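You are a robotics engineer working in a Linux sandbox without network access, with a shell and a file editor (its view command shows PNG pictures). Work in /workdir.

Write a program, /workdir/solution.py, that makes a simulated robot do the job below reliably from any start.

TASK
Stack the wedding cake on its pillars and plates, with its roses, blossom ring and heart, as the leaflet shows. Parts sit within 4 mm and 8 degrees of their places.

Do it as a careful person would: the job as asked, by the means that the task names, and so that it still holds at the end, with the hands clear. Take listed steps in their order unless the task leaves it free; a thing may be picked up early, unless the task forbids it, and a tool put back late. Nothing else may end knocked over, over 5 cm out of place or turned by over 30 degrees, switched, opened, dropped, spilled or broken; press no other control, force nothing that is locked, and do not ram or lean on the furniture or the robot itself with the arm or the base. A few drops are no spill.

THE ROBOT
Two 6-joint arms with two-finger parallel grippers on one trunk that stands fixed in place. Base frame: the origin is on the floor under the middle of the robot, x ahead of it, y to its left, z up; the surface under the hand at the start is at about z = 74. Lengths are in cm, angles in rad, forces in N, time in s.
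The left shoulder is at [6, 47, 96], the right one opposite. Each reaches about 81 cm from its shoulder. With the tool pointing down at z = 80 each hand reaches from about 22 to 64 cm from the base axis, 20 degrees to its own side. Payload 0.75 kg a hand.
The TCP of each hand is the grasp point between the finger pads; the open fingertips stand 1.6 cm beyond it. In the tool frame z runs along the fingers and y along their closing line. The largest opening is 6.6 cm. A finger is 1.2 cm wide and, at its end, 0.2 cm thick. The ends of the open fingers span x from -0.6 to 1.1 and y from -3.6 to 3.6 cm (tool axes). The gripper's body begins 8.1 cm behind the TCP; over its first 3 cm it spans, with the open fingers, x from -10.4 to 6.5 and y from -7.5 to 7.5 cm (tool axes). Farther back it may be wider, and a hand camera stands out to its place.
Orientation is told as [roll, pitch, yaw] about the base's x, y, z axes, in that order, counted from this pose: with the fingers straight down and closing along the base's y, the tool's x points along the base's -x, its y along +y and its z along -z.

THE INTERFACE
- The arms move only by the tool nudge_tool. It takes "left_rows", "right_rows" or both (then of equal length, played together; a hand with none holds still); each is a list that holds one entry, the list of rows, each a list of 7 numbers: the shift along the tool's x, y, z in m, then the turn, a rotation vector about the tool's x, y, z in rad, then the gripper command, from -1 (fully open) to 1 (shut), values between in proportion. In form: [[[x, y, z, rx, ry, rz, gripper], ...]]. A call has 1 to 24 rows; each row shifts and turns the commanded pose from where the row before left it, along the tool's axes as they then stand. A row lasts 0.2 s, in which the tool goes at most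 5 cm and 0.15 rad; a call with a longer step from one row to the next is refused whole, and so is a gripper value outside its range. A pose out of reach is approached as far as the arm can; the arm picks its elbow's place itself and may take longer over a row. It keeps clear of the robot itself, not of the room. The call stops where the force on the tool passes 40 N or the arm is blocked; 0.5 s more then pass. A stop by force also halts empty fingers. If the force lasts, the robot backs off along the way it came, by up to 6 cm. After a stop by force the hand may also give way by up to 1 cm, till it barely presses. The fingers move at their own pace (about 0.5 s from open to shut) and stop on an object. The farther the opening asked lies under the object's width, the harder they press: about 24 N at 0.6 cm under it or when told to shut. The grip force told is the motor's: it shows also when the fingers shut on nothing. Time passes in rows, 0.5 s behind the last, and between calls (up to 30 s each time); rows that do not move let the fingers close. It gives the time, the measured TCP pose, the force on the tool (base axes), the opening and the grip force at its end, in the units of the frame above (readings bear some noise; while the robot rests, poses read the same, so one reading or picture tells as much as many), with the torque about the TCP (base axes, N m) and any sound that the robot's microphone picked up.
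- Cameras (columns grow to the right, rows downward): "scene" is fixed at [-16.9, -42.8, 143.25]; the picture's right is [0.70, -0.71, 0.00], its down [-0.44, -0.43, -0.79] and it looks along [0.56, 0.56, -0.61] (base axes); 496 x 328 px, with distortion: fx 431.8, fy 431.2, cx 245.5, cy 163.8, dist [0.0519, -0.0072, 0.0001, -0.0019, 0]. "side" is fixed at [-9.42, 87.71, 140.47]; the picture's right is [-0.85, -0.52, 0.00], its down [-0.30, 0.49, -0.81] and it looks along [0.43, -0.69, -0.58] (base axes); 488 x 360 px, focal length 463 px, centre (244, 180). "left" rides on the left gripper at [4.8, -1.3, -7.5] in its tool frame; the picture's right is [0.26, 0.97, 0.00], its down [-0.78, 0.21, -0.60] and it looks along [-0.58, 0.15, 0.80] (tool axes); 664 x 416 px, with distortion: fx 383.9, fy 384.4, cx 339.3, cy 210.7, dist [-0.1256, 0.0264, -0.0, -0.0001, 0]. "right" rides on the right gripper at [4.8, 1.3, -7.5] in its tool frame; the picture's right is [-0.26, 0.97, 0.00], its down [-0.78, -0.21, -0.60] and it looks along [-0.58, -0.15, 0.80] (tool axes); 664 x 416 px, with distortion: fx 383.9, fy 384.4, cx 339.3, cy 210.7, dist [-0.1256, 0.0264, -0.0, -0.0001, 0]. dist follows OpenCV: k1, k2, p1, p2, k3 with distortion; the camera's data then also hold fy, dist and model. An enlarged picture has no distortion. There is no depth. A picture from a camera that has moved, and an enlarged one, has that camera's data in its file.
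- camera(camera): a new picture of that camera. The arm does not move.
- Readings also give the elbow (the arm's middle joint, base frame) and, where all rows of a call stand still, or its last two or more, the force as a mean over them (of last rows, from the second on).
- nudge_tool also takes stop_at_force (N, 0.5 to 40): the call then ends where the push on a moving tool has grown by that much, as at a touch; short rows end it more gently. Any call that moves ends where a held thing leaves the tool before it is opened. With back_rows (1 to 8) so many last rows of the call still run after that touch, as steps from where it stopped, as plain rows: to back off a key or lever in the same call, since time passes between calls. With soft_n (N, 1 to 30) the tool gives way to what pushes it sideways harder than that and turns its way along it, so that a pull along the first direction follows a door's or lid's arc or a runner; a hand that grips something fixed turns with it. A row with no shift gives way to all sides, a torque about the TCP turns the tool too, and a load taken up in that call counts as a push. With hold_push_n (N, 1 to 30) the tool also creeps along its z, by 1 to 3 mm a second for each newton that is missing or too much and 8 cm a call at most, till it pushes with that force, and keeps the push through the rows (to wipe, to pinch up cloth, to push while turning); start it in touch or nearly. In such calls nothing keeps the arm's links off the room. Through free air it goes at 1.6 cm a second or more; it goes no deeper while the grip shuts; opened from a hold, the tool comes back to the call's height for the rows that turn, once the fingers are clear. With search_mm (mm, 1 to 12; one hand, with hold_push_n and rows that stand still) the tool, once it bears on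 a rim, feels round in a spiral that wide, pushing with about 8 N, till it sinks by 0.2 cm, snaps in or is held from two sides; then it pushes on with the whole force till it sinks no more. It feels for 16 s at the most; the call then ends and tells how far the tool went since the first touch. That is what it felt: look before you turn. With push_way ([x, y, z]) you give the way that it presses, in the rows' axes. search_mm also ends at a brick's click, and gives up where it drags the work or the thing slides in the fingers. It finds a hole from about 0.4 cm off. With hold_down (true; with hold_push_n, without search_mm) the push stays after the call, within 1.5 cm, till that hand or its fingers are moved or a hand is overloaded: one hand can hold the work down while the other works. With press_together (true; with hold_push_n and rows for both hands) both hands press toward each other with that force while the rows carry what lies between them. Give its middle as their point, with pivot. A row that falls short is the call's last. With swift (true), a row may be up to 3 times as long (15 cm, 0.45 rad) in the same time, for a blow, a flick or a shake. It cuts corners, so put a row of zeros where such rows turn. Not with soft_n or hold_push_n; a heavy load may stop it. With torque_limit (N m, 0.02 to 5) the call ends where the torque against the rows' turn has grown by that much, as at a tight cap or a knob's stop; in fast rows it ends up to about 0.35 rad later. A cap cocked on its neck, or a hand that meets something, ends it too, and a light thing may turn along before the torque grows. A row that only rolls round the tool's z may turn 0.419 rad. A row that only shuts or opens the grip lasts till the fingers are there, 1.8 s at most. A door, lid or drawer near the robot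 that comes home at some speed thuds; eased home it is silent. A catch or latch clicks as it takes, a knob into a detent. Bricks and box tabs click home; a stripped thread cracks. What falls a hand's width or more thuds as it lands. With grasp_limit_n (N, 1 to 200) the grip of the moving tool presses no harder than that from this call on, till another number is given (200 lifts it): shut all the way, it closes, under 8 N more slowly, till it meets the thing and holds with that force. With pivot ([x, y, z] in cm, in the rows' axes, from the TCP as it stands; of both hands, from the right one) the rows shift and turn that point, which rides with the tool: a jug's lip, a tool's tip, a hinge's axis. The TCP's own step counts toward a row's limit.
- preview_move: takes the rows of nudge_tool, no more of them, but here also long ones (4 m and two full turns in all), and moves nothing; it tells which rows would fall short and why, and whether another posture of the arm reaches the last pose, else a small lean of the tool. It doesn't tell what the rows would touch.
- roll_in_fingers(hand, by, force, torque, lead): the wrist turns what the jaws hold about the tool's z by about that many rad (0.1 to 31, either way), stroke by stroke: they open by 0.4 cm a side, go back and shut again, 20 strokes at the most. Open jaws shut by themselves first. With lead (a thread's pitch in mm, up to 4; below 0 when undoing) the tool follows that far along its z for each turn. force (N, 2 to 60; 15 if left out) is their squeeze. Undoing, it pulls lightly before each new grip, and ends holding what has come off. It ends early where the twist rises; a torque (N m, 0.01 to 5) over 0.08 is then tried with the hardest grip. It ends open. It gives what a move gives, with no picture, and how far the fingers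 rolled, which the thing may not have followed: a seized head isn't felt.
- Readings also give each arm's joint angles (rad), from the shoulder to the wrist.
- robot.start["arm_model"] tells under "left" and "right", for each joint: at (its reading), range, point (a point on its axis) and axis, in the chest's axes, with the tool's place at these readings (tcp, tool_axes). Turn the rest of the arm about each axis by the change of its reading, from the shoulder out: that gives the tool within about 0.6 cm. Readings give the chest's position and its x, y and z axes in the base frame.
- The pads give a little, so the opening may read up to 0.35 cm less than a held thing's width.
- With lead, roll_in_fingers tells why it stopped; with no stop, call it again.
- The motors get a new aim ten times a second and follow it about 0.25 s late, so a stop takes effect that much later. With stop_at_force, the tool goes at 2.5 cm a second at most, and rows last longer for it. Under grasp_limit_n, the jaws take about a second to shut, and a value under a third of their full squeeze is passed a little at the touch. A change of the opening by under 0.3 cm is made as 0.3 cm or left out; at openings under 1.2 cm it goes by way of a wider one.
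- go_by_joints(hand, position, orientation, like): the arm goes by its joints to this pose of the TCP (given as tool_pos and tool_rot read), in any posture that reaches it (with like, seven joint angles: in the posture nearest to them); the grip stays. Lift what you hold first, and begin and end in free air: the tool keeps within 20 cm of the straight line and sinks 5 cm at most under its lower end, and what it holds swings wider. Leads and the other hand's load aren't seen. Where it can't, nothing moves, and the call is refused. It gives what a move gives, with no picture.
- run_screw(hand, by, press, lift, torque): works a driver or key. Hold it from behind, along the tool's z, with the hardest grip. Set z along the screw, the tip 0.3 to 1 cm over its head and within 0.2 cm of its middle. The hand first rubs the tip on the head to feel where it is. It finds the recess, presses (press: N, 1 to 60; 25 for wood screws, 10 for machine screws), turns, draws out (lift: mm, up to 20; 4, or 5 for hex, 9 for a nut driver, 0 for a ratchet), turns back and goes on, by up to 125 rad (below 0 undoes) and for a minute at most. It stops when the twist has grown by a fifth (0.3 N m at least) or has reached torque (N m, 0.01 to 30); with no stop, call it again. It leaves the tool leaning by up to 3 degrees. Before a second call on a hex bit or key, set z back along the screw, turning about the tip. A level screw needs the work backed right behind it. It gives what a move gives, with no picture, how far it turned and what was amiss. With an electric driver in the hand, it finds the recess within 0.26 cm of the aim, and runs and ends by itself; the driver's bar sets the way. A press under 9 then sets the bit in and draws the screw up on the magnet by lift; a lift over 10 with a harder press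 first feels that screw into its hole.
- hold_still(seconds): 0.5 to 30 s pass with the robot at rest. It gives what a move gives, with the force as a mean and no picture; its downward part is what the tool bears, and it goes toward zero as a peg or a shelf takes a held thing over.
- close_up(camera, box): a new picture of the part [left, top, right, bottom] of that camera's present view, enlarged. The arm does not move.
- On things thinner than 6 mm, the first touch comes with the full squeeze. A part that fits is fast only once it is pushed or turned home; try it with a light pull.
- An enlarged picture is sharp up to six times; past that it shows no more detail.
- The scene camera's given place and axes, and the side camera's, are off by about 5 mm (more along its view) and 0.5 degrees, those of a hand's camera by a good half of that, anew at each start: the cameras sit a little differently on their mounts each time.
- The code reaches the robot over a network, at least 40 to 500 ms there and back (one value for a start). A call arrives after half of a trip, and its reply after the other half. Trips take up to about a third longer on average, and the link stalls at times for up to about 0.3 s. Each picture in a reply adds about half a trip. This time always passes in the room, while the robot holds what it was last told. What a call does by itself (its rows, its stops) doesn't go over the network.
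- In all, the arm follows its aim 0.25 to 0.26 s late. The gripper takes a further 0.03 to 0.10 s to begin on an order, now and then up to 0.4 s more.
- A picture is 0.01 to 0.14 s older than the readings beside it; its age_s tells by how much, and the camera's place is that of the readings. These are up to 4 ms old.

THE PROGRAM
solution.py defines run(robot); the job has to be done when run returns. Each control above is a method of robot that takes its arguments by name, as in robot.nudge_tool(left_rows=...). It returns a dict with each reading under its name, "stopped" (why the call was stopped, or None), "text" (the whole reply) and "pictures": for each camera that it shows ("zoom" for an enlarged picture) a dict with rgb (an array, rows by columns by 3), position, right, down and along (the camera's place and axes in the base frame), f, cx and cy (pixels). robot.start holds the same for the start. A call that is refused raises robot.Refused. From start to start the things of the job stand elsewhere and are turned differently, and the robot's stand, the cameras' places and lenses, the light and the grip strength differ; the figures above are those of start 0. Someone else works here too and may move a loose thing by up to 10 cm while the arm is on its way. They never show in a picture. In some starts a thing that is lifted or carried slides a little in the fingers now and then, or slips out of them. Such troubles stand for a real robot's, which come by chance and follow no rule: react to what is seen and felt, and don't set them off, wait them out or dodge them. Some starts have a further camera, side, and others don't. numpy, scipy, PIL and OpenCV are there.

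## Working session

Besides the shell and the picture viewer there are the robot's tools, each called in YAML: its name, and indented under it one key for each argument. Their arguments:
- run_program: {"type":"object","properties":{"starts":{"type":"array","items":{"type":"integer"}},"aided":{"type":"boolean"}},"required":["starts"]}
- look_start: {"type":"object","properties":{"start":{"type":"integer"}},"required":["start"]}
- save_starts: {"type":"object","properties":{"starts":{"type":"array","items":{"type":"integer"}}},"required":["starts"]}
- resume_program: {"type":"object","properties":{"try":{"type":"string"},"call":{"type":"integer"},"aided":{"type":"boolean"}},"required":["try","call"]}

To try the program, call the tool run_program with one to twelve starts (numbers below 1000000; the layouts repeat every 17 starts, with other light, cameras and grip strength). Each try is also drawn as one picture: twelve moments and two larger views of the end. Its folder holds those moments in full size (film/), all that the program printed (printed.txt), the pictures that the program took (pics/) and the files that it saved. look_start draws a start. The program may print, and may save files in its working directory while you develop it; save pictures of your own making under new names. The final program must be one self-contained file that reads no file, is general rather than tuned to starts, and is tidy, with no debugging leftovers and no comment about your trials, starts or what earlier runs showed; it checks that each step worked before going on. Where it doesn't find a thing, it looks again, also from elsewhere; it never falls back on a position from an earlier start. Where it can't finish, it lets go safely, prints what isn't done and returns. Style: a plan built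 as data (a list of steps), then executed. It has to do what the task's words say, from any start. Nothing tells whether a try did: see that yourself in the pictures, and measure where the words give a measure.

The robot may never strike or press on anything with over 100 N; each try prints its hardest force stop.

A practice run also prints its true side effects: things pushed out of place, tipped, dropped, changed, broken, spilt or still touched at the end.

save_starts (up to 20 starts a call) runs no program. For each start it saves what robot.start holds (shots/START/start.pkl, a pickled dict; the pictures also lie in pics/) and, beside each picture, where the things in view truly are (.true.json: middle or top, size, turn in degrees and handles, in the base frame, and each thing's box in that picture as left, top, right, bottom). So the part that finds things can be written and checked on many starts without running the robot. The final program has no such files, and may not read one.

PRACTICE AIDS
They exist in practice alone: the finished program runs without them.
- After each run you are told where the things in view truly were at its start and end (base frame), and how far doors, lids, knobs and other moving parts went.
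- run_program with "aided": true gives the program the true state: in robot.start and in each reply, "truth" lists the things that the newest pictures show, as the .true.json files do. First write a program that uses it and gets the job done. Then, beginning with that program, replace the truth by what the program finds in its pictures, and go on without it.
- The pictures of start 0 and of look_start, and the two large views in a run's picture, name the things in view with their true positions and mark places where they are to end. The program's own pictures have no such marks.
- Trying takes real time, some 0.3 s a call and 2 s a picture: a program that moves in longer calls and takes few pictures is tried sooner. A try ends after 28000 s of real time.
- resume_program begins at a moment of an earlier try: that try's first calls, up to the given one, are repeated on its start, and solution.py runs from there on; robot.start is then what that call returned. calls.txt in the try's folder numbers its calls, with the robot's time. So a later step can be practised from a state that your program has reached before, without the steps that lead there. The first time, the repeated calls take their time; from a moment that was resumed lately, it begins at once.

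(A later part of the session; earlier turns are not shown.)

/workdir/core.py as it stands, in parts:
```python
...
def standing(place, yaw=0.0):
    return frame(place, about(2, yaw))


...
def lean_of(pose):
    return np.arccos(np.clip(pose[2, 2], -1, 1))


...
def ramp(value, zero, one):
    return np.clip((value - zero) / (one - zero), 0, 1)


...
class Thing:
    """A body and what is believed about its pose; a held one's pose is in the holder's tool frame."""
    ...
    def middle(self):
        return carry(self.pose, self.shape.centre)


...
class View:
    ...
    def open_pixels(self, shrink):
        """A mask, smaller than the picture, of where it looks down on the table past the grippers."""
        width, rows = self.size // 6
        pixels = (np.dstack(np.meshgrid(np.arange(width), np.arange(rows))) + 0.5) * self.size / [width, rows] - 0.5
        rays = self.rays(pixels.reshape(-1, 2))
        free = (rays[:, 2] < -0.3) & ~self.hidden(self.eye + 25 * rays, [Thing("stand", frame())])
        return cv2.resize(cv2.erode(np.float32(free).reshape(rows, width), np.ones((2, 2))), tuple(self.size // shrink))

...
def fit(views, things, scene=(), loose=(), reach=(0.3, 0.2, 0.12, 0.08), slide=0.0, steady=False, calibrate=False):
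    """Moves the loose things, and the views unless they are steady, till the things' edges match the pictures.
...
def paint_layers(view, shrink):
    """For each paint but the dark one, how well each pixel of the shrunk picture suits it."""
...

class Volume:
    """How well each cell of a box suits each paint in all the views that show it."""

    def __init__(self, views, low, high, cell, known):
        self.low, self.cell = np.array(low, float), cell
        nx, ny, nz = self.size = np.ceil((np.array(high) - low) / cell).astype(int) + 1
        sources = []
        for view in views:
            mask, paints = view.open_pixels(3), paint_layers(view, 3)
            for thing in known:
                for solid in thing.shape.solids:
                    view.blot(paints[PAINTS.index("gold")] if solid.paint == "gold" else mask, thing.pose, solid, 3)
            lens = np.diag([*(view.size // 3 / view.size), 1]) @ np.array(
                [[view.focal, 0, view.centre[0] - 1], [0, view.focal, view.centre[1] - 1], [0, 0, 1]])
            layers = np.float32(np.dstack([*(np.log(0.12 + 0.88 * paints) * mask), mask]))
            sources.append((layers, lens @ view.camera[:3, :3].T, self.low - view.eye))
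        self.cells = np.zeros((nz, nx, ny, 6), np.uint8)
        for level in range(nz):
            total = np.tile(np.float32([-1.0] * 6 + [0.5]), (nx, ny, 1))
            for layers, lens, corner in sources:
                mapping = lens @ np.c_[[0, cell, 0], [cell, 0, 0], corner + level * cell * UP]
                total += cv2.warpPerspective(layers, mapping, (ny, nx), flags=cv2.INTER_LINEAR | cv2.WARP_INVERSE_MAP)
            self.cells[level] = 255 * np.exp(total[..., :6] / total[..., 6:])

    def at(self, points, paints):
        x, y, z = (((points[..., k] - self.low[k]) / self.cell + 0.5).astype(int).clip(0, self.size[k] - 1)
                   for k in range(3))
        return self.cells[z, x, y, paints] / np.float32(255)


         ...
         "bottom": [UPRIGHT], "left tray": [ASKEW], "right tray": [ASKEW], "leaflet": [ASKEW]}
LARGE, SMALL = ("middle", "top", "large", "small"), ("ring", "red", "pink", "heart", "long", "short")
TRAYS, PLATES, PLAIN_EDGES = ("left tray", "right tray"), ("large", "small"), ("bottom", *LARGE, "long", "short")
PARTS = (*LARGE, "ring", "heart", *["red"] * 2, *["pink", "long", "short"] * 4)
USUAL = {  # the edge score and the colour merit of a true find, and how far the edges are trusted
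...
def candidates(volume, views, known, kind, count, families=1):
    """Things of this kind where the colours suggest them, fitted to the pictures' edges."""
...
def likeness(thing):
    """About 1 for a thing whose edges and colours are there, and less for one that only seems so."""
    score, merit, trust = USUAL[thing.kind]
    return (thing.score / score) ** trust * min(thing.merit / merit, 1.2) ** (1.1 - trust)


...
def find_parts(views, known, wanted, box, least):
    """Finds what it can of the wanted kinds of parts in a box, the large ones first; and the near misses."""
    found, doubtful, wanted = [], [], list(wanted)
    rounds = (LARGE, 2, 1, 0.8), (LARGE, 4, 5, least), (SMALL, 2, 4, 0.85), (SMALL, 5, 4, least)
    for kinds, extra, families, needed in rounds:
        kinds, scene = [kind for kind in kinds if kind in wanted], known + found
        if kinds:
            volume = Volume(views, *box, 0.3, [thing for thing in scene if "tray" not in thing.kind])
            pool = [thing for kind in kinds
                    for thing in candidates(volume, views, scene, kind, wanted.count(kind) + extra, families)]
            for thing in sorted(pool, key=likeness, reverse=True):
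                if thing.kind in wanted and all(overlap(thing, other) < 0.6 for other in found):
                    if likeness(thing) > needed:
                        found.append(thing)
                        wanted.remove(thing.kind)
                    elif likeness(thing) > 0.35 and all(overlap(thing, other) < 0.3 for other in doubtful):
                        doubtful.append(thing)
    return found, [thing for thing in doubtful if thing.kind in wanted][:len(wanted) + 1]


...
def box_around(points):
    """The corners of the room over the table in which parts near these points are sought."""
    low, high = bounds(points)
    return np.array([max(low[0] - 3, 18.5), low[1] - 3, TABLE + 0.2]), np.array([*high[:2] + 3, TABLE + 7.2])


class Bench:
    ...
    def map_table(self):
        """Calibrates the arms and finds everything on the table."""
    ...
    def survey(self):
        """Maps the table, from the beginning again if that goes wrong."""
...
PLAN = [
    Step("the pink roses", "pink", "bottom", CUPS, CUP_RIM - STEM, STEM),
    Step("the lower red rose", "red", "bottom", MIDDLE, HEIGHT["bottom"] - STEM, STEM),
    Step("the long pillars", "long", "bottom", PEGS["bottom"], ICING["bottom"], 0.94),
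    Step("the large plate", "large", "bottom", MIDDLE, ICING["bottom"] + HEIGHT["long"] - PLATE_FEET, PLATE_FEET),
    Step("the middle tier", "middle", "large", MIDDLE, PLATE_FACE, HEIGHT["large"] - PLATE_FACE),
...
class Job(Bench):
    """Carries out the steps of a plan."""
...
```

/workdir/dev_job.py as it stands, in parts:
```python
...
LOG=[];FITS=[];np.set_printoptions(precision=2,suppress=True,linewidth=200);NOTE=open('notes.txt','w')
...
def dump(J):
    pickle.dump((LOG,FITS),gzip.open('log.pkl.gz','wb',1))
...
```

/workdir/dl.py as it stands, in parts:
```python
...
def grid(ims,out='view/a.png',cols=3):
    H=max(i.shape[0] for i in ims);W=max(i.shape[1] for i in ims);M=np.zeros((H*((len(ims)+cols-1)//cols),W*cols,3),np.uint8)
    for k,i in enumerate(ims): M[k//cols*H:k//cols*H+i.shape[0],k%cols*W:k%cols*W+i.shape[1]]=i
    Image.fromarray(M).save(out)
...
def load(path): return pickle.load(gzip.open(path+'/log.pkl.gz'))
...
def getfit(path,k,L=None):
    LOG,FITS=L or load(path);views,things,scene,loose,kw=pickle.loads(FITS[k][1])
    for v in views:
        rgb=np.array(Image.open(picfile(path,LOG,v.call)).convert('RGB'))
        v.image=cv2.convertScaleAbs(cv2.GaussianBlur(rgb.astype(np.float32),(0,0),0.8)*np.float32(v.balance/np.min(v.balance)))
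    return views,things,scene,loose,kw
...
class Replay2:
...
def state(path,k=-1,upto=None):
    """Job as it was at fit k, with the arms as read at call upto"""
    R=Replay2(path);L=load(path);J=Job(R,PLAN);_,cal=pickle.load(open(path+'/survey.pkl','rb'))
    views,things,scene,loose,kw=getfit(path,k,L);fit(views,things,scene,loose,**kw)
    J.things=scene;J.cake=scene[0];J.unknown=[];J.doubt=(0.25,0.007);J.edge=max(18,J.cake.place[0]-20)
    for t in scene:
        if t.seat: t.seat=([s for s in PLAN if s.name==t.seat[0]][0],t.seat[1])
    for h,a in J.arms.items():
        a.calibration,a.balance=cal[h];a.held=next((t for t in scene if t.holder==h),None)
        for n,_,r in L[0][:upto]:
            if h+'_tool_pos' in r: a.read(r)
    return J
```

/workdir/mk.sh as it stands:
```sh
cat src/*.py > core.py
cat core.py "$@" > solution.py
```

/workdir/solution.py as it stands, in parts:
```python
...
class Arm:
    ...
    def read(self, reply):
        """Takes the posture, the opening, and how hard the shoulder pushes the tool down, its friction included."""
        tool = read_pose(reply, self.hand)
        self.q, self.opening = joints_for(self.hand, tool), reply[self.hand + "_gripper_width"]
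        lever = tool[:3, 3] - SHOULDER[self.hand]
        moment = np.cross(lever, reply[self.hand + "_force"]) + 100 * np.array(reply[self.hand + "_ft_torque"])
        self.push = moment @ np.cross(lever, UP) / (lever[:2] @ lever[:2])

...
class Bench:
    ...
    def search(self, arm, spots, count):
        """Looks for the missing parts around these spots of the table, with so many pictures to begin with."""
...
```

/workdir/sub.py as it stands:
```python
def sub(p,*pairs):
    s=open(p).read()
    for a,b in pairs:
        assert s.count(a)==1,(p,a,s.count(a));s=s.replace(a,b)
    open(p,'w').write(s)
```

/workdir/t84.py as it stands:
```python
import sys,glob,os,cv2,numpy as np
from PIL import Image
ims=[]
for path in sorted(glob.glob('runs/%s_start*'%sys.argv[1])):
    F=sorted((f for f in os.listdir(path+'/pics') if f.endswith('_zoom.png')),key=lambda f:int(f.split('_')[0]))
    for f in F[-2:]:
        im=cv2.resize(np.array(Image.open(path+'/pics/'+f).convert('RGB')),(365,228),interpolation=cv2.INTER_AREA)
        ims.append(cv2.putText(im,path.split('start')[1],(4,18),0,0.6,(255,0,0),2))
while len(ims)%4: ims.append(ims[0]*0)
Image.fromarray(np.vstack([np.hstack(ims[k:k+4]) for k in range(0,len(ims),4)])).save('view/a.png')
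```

View /workdir/view/a.png

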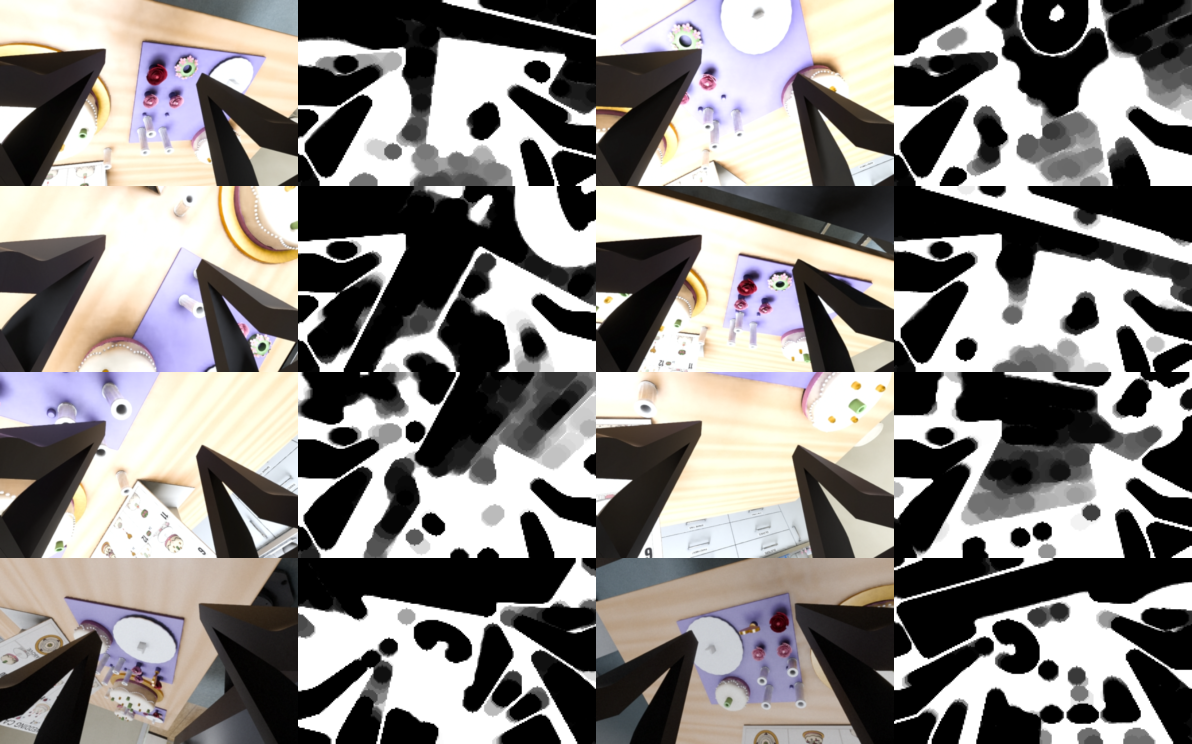

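```bash
cd /workdir; cat > t112.py <<'EOF'
from dl import *
import core
path='runs/036_start1096';L=load(path)
views,th,scene,loose,kw=getfit(path,1,L);v2=getfit(path,2,L)[0]
def hat(view,shrink,k=15):
    im=np.float32(cv2.resize(view.image,tuple(view.size//shrink),interpolation=cv2.INTER_AREA))
    g=im[...,:2].mean(-1)
    return ramp(cv2.morphologyEx(g,cv2.MORPH_BLACKHAT,cv2.getStructuringElement(cv2.MORPH_ELLIPSE,(k,k))),8,22)
ims=[]
V=[v for v in views if v.call in (161,154,156,170)]+[v for v in v2 if v.call in (274,260)]+[v for v in views if v.hand=='right'][:2]
for v in V:
    ims+=[cv2.resize(v.image,(298,186),interpolation=cv2.INTER_AREA),cv2.resize(np.uint8(np.dstack([hat(v,3)]*3)*255),(298,186))]
grid(ims,cols=4)
P=Thing('short',standing([57.2,11.3,74.0]))
_pl=core.paint_layers
for kk in (11,15,21):
  def pl(view,shrink):
    a=_pl(view,shrink);a[0]=hat(view,shrink,kk);return a
  core.paint_layers=pl
  for k in (1,2,3):
    views,th,scene,loose,kw=getfit(path,k,L);fit(views,th,scene,loose,**kw);scene=[t for t in getfit(path,2,L)[2]]
    vol=Volume(views,*box_around(np.array([[25,-50,74],[66,50,74.]])),0.3,[t for t in scene if 'tray' not in t.kind])
    C=sorted(candidates(vol,views,scene,'short',6,2),key=likeness,reverse=True)
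    print(kk,k,len(C),*['%s %d %.2f %.2f L%.2f;'%(t.place,lean_of(t.pose)*57,t.score,t.merit,likeness(t)) for t in C[:3]])
EOF
python t112.py
```

```text
11 1 12 [57.24 11.2  73.97] 0 0.43 0.37 L0.72; [ 46.85 -33.31  75.91] 88 0.13 0.44 L0.27; [ 46.21 -31.05  74.76] 1 0.13 0.34 L0.25;
11 2 12 [57.28 11.28 74.04] 2 0.40 0.33 L0.66; [57.41 10.63 74.31] 76 0.13 0.23 L0.23; [53.52 46.22 73.8 ] 0 0.11 0.28 L0.21;
11 3 11 [ 55.28 -29.31  75.05] 90 0.22 0.33 L0.39; [ 62.95 -16.95  74.13] 0 0.21 0.18 L0.32; [ 46.85 -33.02  75.52] 80 0.18 0.23 L0.30;
15 1 12 [57.17 11.44 74.02] 1 0.32 0.38 L0.56; [ 46.85 -33.31  75.91] 88 0.13 0.45 L0.27; [ 46.21 -31.05  74.76] 1 0.13 0.36 L0.25;
15 2 12 [57.28 11.28 74.04] 2 0.40 0.37 L0.68; [53.52 46.22 73.8 ] 0 0.11 0.28 L0.21; [32.65 40.71 75.56] 84 0.11 0.20 L0.20;
15 3 12 [ 55.28 -29.31  75.05] 90 0.22 0.39 L0.40; [ 55.43 -27.74  75.64] 95 0.18 0.33 L0.34; [ 45.83 -35.68  75.07] 86 0.19 0.25 L0.32;
21 1 12 [57.17 11.44 74.02] 1 0.32 0.38 L0.56; [ 46.85 -33.31  75.91] 88 0.13 0.45 L0.27; [ 46.46 -32.84  74.8 ] 0 0.11 0.46 L0.24;
21 2 12 [57.28 11.28 74.04] 2 0.40 0.37 L0.68; [32.65 40.71 75.56] 84 0.11 0.23 L0.20; [53.05 33.3  74.59] 1 0.10 0.29 L0.20;
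21 3 12 [ 55.28 -29.31  75.05] 90 0.22 0.40 L0.41; [ 46.53 -34.02  75.34] 86 0.16 0.27 L0.28; [ 56.31 -30.44  74.74] 86 0.13 0.36 L0.26;
```

View /workdir/view/a.png

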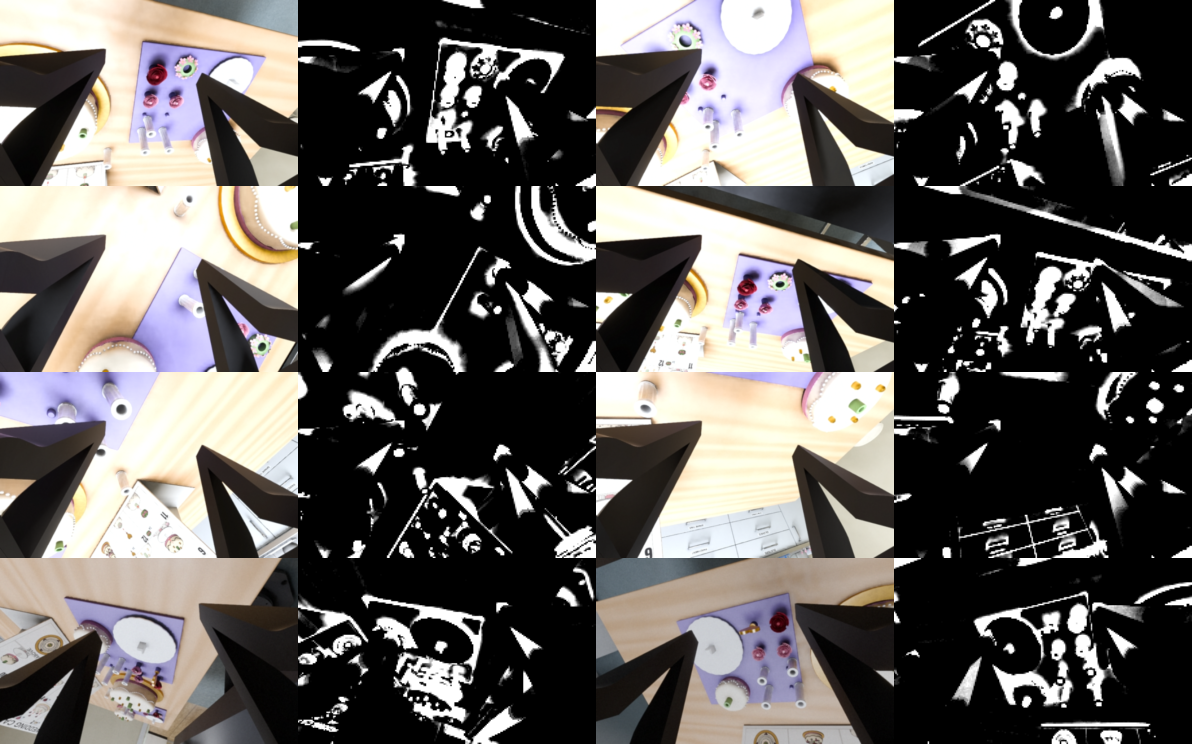

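```bash
cd /workdir; cat > /tmp/e.py <<'EOF'
from sub import sub
sub('src/g_find.py',
('''class Volume:
    """How well each cell of a box suits each paint in all the views that show it."""

    def __init__(self, views, low, high, cell, known):''','''def shade_layers(view, shrink):
    """For each paint alike, how much darker than its surroundings each pixel is; this holds where glare hides colour."""
    grey = cv2.resize(view.image, tuple(view.size // shrink), interpolation=cv2.INTER_AREA)[..., :2].mean(-1)
    darker = cv2.morphologyEx(grey, cv2.MORPH_BLACKHAT, cv2.getStructuringElement(cv2.MORPH_ELLIPSE, (15, 15)))
    return np.tile(ramp(darker, 8, 22), (6, 1, 1))


class Volume:
    """How well each cell of a box suits each paint in all the views that show it."""

    def __init__(self, views, low, high, cell, known, cue=paint_layers):'''),
('view.open_pixels(3), paint_layers(view, 3)','view.open_pixels(3), cue(view, 3)'),
('''LARGE, SMALL = ("middle", "top", "large", "small"), ("ring", "red", "pink", "heart", "long", "short")
TRAYS, PLATES, PLAIN_EDGES = ("left tray", "right tray"), ("large", "small"), ("bottom", *LARGE, "long", "short")
''','''TRAYS, PLATES, PILLARS = ("left tray", "right tray"), ("large", "small"), ("long", "short")
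LARGE, SMALL = ("middle", "top", *PLATES), ("ring", "red", "pink", "heart", *PILLARS)
PLAIN_EDGES = ("bottom", *LARGE, *PILLARS)
'''),
('''    rounds = (LARGE, 2, 1, 0.8), (LARGE, 4, 5, least), (SMALL, 2, 4, 0.85), (SMALL, 5, 4, least)
    for kinds, extra, families, needed in rounds:''','''    rounds = [(LARGE, paint_layers, 2, 1, 0.8), (LARGE, paint_layers, 4, 5, least), (SMALL, paint_layers, 2, 4, 0.85),
              (SMALL, paint_layers, 5, 4, least), (PILLARS, shade_layers, 5, 2, least)]
    for kinds, cue, extra, families, needed in rounds:'''),
('if "tray" not in thing.kind])','if "tray" not in thing.kind], cue)'),
)
EOF
PYTHONPATH=$PYTHONPATH:. python /tmp/e.py; grep -n '("long", "short")' src/*.py; sh mk.sh dev_job.py
cat > t113.py <<'EOF'
# replay a survey up to its first search for parts, and keep the views
from dl import *
import core
class Done(Exception): pass
for n in sys.argv[1:]:
    path='runs/'+n;J=Job(Replay2(path),PLAN)
    def g(views,box,grounds):
        pickle.dump((views,J.things,box,pickle.load(open(path+'/survey.pkl','rb'))[0]),open('/tmp/sv_%s.pkl'%n,'wb'));raise Done
    J.gather=g
    try: J.map_table()
    except Done: print(n,'ok')
    except Exception as e: print(n,'ERR',repr(e))
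EOF
export OMP_NUM_THREADS=1 OPENBLAS_NUM_THREADS=1; (python t113.py 036_start1096 036_start1099 036_start1100 036_start1101 & python t113.py 036_start1103 036_start1106 036_start1107 036_start1097; wait)
```

```text
src/g_find.py:128:TRAYS, PLATES, PILLARS = ("left tray", "right tray"), ("large", "small"), ("long", "short")
src/i_grasp.py:50:    **dict.fromkeys(("long", "short"), {0: 0, 90: 90}), **dict.fromkeys(PLATES, {0: 0, 30: 0, 48: 0}), "heart": {95: 95}}
src/i_grasp.py:133:    if part.kind in ("long", "short"):
src/j_job.py:37:                if thing.seat and thing.kind in ("long", "short") and thing.seat[0].support == step.support]
036_start1096 ok
036_start1099 ok
036_start1100 ok
036_start1101 ok
036_start1103 ok
036_start1106 ok
036_start1107 ok
036_start1097 ok
```

```bash
cd /workdir; sed -i 's/("long", "short")/PILLARS/' src/i_grasp.py src/j_job.py; sh mk.sh dev_job.py; cat > t114.py <<'EOF'
from dl import *
import core
for n in sys.argv[2:]:
  for gain in eval(sys.argv[1]):
    views,known,box,ref=pickle.load(open('/tmp/sv_%s.pkl'%n,'rb'));path='runs/'+n;LOG=load(path)[0]
    if not hasattr(views[0],'image'): raise SystemExit('no image')
    if gain!=1:
        for v in views:
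            g=gain*205/np.percentile(v.image[...,1],75) if gain>5 else gain
            v.image=cv2.convertScaleAbs(np.float32(v.image)*g)
    t0=time.time();found,doubt=find_parts(views,known,PARTS,box,0.78)
    def tag(t):
        r=min(ref,key=lambda r:np.linalg.norm(r.middle-t.middle));d=np.linalg.norm(r.middle-t.middle)
        return d<0.8 and r.kind==t.kind
    w=list(PARTS);[w.remove(t.kind) for t in found]
    print(n,gain,'clip %.2f'%np.mean([(v.image[...,1]>250).mean() for v in views]),'%.0fs'%(time.time()-t0),'missing',w,'WRONG',[(t.kind,t.middle.round(1),round(likeness(t),2)) for t in found if not tag(t)],'doubt',[(t.kind,'ok' if tag(t) else t.middle.round(1),round(float(likeness(t)),2)) for t in doubt],flush=True)
EOF
export OMP_NUM_THREADS=1 OPENBLAS_NUM_THREADS=1; (python t114.py "(1,1.45)" 036_start1096 036_start1099 036_start1100 036_start1101 & python t114.py "(1,1.45)" 036_start1103 036_start1106 036_start1107 036_start1097; wait)
```

```text
036_start1103 1 clip 0.00 28s missing ['red'] WRONG [] doubt [('red', 'ok', 0.64)]
036_start1103 1.45 clip 0.28 69s missing ['small', 'heart', 'red', 'long', 'short', 'long', 'short', 'long', 'short', 'long', 'short'] WRONG [] doubt [('small', 'ok', 0.73), ('long', 'ok', 0.75), ('short', 'ok', 0.74), ('long', 'ok', 0.72), ('short', 'ok', 0.67), ('long', 'ok', 0.64), ('red', 'ok', 0.61), ('heart', array([49. , 47.5, 76.6]), 0.41), ('heart', array([55.4, 36.3, 74.6]), 0.38), ('long', array([ 37.2, -10.1,  77.9]), 0.36), ('long', 'ok', 0.64), ('heart', array([40.4, 60.8, 74.8]), 0.4)]
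036_start1096 1 clip 0.13 105s missing ['small', 'heart', 'long', 'short'] WRONG [('short', array([57.5, 11.3, 76.3]), np.float64(0.84))] doubt [('small', 'ok', 0.78), ('long', 'ok', 0.84), ('short', 'ok', 0.77), ('heart', array([51.9, 47.1, 76.7]), 0.37), ('short', array([57.5, 11.3, 76.3]), 0.73)]
036_start1106 1 clip 0.01 29s missing [] WRONG [] doubt []
036_start1106 1.45 clip 0.35 209s missing ['top', 'large', 'small', 'heart', 'long', 'short', 'long', 'short', 'long', 'short', 'long', 'short'] WRONG [] doubt [('large', 'ok', 0.74), ('top', 'ok', 0.73), ('small', 'ok', 0.72), ('long', 'ok', 0.39), ('long', 'ok', 0.4)]
036_start1107 1 clip 0.00 29s missing [] WRONG [] doubt []
Still running in the background as job /tmp/bash_jobs.1000/fb58a07189ed (pid 17567).
```

```bash
sleep 20; cat /tmp/bash_jobs.1000/fb58a07189ed/stdout | tail -n +7; ps aux --sort=-%cpu | head -4; free -m
```

```text
036_start1096 1.45 clip 0.46 632s missing ['middle', 'top', 'large', 'small', 'ring', 'long', 'short', 'long', 'short', 'long', 'short', 'long', 'short'] WRONG [] doubt [('top', 'ok', 0.68), ('large', 'ok', 0.62), ('middle', 'ok', 0.61), ('ring', 'ok', 0.73), ('short', 'ok', 0.6), ('long', 'ok', 0.4), ('short', 'ok', 0.39)]
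036_start1107 1.45 clip 0.41 377s missing ['large', 'small', 'long', 'short', 'long', 'short', 'long', 'short', 'long', 'short'] WRONG [] doubt [('large', 'ok', 0.62), ('small', 'ok', 0.59), ('long', 'ok', 0.43), ('short', 'ok', 0.66), ('long', 'ok', 0.4), ('long', 'ok', 0.36), ('long', 'ok', 0.35)]
036_start1097 1 clip 0.01 27s missing [] WRONG [] doubt []
036_start1099 1 clip 0.00 66s missing [] WRONG [] doubt []
USER       PID %CPU %MEM    VSZ   RSS TTY      STAT START   TIME COMMAND
agent    17599 33.3  0.1   7112  4204 ?        R    17:38   0:00 ps aux --sort=-%cpu
               total        used        free      shared  buff/cache   available
Mem:            3984        1424        2323          13         532        2560
Swap:              0           0           0
```

```bash
kill -- -$(cat /tmp/bash_jobs.1000/fb58a07189ed/pid); cd /workdir; for s in 1099 1100 1102 1104 1105 1106; do echo "== $s"; grep -B4 -A0 -E "TROUBLE" runs/036_start$s/notes.txt | cut -c1-200; grep -E "FOUND|STOP|INSPECT|JAM|NOT LINED" runs/036_start$s/notes.txt | cut -c1-200; done; grep -c hold_still runs/036_*/calls.txt; grep -l -E "JAM|NOT LINED|STOP" runs/036_*/notes.txt; python t84.py 036
```

```text
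== 1099
380      glide [ 1.59  0.37 -0.75 -0.06 -0.3   0.29]
381   shut 1.31
382      glide [-0.24 -0.73  0.8   0.02  0.13 -0.08]
384 STOP stopped in row 6 (right hand): the held thing left the tool; the commanded pose is now the measured one None
385 TROUBLE a part (large) is not where it should be [ 43.04 -21.24  85.32] held ['execute', 'advance', 'place', 'bring', 'travel', 'follow', 'send']
--
671    fit#117 2 mid 0.68/16 sho 0.73/30 moved [-0.21  0.07 -1.25  0.19 -0.1  -0.06] slack [ 1.77 -1.2  -2.23 -0.15 -0.11  0.08]
671   CHECK True 0.73 [-0.48 -0.65  0.08  0.12 -0.02  0.  ]
671 PICK small left [40.01 39.25 74.87] lean 0 tilt 30  spot 0 gap 1.6
674    fit#118 1 sma 0.15/18 moved [ 5.44  1.09 -0.11 -0.05  0.04 -0.56] slack [-0.31 -0.06  0.62 -0.    0.   -0.  ]
674 TROUBLE a part (small) is not where it should be [40.01 39.25 74.87]  ['execute', 'advance', 'pick']
384 STOP stopped in row 6 (right hand): the held thing left the tool; the commanded pose is now the measured one None
405 FOUND [('short', array([ 52.15, -14.78,  74.84]), 0), ('large', array([ 42.82, -25.38,  74.83]), 0)] missing []
694 FOUND [('large', array([45.66,  5.78, 85.96]), 0), ('small', array([45.16, 38.04, 74.88]), 0)] missing []
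== 1100
673    observe 0.65 [-0.62  2.82  1.6  -0.08  0.06  0.51]
675      glide [-0.73 -0.98 -1.2   0.26  0.27 -0.18]
677    fit#120 2 sma 0.69/5 mid 0.47/9 top 0.74/27 moved [-0.26  2.47 -3.27 -0.3  -0.9  -1.16] slack [-4.33  0.33 -0.62 -0.44  0.13  0.04]
677   CHECK False 0.75 [-0.88  5.42 -1.59 -0.77 -0.85 -0.3 ]
677 TROUBLE a part (top) is not where it should be [32.85 20.21 96.3 ]  ['execute', 'advance', 'check']
700 FOUND [('pink', array([32.97, 12.55, 80.56]), 0), ('top', array([32.97, 19.89, 96.37]), 1)] missing []
== 1102
562    fit#104 2 mid 0.64/23 sho 0.74/30 moved [-0.07  0.07 -1.21  0.46 -0.47 -0.36] slack [-2.1  -2.52 -2.23  0.49 -0.32 -0.11]
562   CHECK True 0.74 [ 0.28 -0.02  0.02  0.11 -0.45  0.  ]
562 PICK short left [54.19 24.23 74.85] lean 1 tilt 30  spot 3 gap 1.6
565    fit#105 1 sho 0.14/18 moved [ 4.74 -0.75  0.    0.14 -0.3  -0.34] slack [-0.27  0.04 -0.02 -0.01  0.04 -0.  ]
565 TROUBLE a part (short) is not where it should be [54.19 24.23 74.85]  ['execute', 'advance', 'pick']
585 FOUND [('short', array([47.37,  7.06, 91.56]), 0), ('short', array([57.7 , 20.03, 75.03]), 92)] missing []
== 1104
78      settle 2 [0.11 0.43 0.42]
79      glide [-3.71  0.27 -6.17 -0.49  0.22 -0.11]
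80   shut 2.76
81      glide [ 0.91 -0.02  0.27 -0.05 -0.24 -0.14]
81 TROUBLE the right arm cannot bring the part to its place ['execute', 'advance', 'place', 'bring', 'hover_pose']
--
83      glide [ 0.27  0.06  0.8  -0.07  0.15 -0.41]
84      settle 2 [ 0.88 -0.53 -0.54]
85      glide [-0.51  1.03 -0.06  0.42 -0.19 -0.15]
87      glide [ 0.21 -0.16  0.96 -0.04  0.06 -0.28]
87 TROUBLE a part (pink) is not where it should be [27.37 -0.46 74.29]  ['execute', 'recover', 'free_hands', 'set_down']
107 FOUND [('pink', array([35.9 , 34.58, 74.8 ]), 0), ('pink', array([27.44, -0.45, 74.06]), 55)] missing []
== 1105
683    fit#124 2 sma 0.67/7 top 0.70/30 moved [-0.14 -0.44 -0.39  0.69  0.17  0.53] slack [-0.5  -6.27 -0.19 -0.04  0.09 -0.01]
683   CHECK True 0.71 [-0.06  0.81 -0.6   1.78 -0.25  0.87]
684 PICK ring left [28.54 37.75 74.77] lean 2 tilt 0  spot 0 gap 1.6
687    fit#125 1 rin 0.18/10 moved [-3.67  5.69 -0.02 -0.02 -0.01 -0.17] slack [ 0.21 -0.33  0.09 -0.01 -0.    0.  ]
687 TROUBLE a part (ring) is not where it should be [28.54 37.75 74.77]  ['execute', 'advance', 'pick']
712 FOUND [('short', array([34.52, 11.91, 91.61]), 0), ('ring', array([32.33, 39.76, 74.75]), 1)] missing []
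== 1106
732      glide [ 0.67 -1.17 -1.6  -0.35 -0.06 -0.05]
733      settle 2 [-0.09  0.87  0.37]
734      glide [-1.76 -0.45 -2.36 -0.03  0.41  0.19]
736      glide [ 0.7  -0.8   0.59  0.06  0.11  0.3 ]
736 TROUBLE a part (heart) is not where it should be [41.34 -9.66 76.82]  ['execute', 'advance', 'set_down']
--
786    observe 0.74 [ 0.57  0.38  1.51 -0.32 -0.07  0.  ]
788      glide [ 0.36 -0.54  0.25  0.12 -0.01 -0.1 ]
790    fit#144 2 top 0.61/11 hea 0.74/25 moved [-0.22 -0.1  -1.22  0.24  0.16 -0.44] slack [-0.24  1.9  -1.04 -0.14  0.13  0.03]
790   CHECK False 0.74 [ 0.4   0.32  0.29 -0.02  0.1  57.18]
790 TROUBLE a part (heart) is not where it should be [ 37.97  15.09 101.17]  ['execute', 'advance', 'check']
696   JAM
758 FOUND [('short', array([35.14, 12.3 , 91.59]), 0), ('heart', array([41.66, -8.97, 75.63]), 96)] missing []
811 INSPECT
811 FOUND [('short', array([35.23, 12.28, 91.6 ]), 0), ('heart', array([ 37.97,  15.11, 101.12]), 1)] missing []
runs/036_start1096/calls.txt:0
runs/036_start1097/calls.txt:0
runs/036_start1098/calls.txt:0
runs/036_start1099/calls.txt:1
runs/036_start1100/calls.txt:0
runs/036_start1101/calls.txt:0
runs/036_start1102/calls.txt:0
runs/036_start1103/calls.txt:0
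runs/036_start1104/calls.txt:0
runs/036_start1105/calls.txt:0
runs/036_start1106/calls.txt:0
runs/036_start1107/calls.txt:0
runs/036_start1099/notes.txt
runs/036_start1101/notes.txt
runs/036_start1106/notes.txt
```

View /workdir/view/a.png

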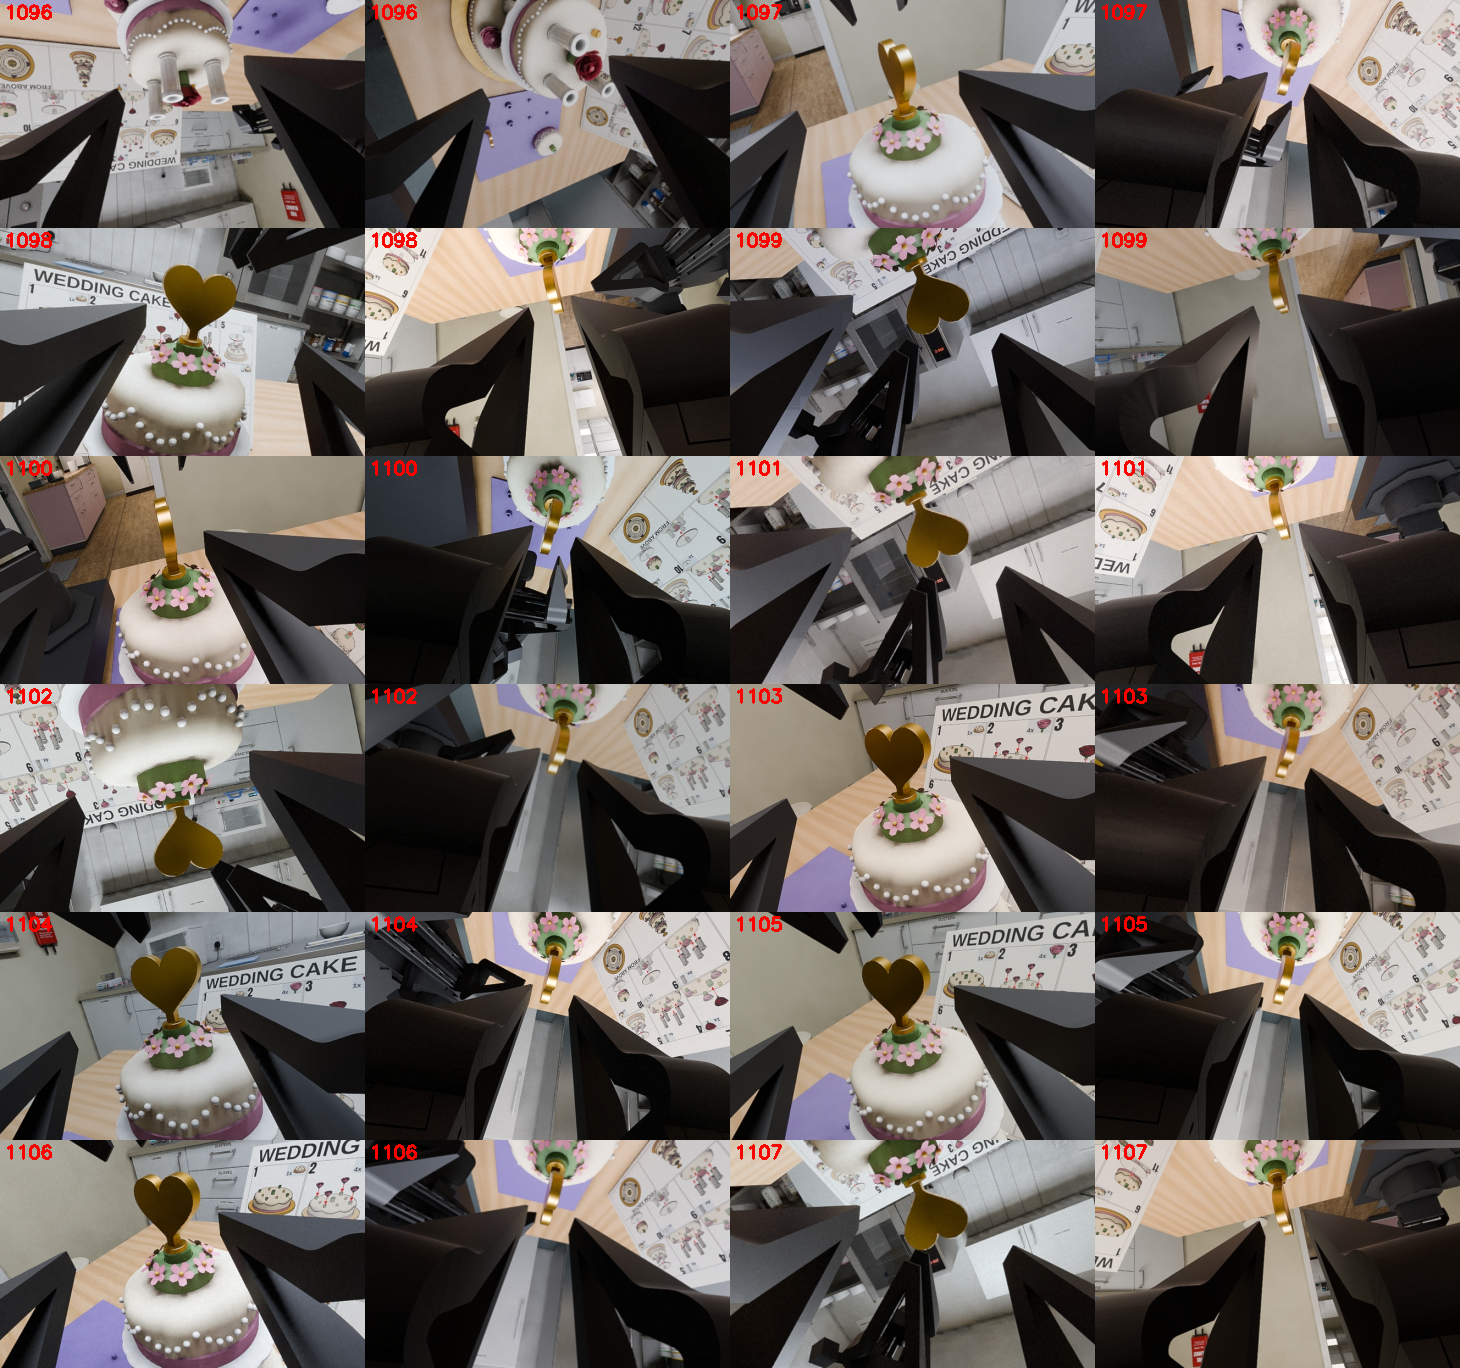

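```bash
cd /workdir; sh mk.sh; python - <<'EOF'
import ast,re,collections
s=open('solution.py').read();t=ast.parse(s)
print(len(s.split('\n')),'lines, longest',max(map(len,s.split('\n'))),'prints',s.count('print('),'open(',len(re.findall(r'\bopen\(',s)))
words=collections.Counter(re.findall(r'[A-Za-z_]\w*',s))
names=[n.name for n in ast.walk(t) if isinstance(n,(ast.FunctionDef,ast.ClassDef))]+[n.id for n in ast.walk(t) if isinstance(n,ast.Name) and isinstance(n.ctx,ast.Store)]+[a.asname or a.name for n in ast.walk(t) if isinstance(n,(ast.Import,ast.ImportFrom)) for a in n.names]
print('used once:',sorted({n for n in names if words[n]<2}))
print([l for l in s.split('\n') if re.search(r'truth|debug|TODO|pickle|start ?\d|trial',l)])
EOF
sed -n 1,40p solution.py; cp solution.py runs/solution_037.py; rm -rf /tmp/src_037; cp -r src /tmp/src_037
```

```text
2513 lines, longest 126 prints 1 open( 0
used once: []
[]
"""Stacks the wedding cake as its leaflet shows.

Everything is found in the hand cameras' pictures by fitting solid models to their edges. A survey
calibrates both arms on the bottom tier and finds the parts. Each part is then grasped, held over
its place, measured there by both cameras, lowered in, released and checked. Lengths are in cm.
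"""
import itertools
from contextlib import suppress
from dataclasses import dataclass, replace

import cv2
import numpy as np
from scipy import ndimage
from scipy.optimize import least_squares, linear_sum_assignment
from scipy.spatial.transform import Rotation

HANDS = ("left", "right")
OTHER = {"left": "right", "right": "left"}
UP = np.array([0.0, 0.0, 1.0])
TABLE = 74.0
TRAY_TOP = TABLE + 0.8
WIDE_OPEN = 6.6
PAD = np.array([0.3, 0.0, 1.2])


# ---------------------------------------------------------------- frames

def unit(v):
    return v / (np.linalg.norm(v, axis=-1, keepdims=True) + 1e-12)


def cross(a, b):
    return a[..., [1, 2, 0]] * b[..., [2, 0, 1]] - a[..., [2, 0, 1]] * b[..., [1, 2, 0]]


def about(axis, angle):
    """Rotation matrices about the x, y or z axis (0, 1, 2)."""
    c, s = np.cos(angle), np.sin(angle)
    i, j = (axis + 1) % 3, (axis + 2) % 3
    turn = np.zeros(np.shape(angle) + (3, 3))
```

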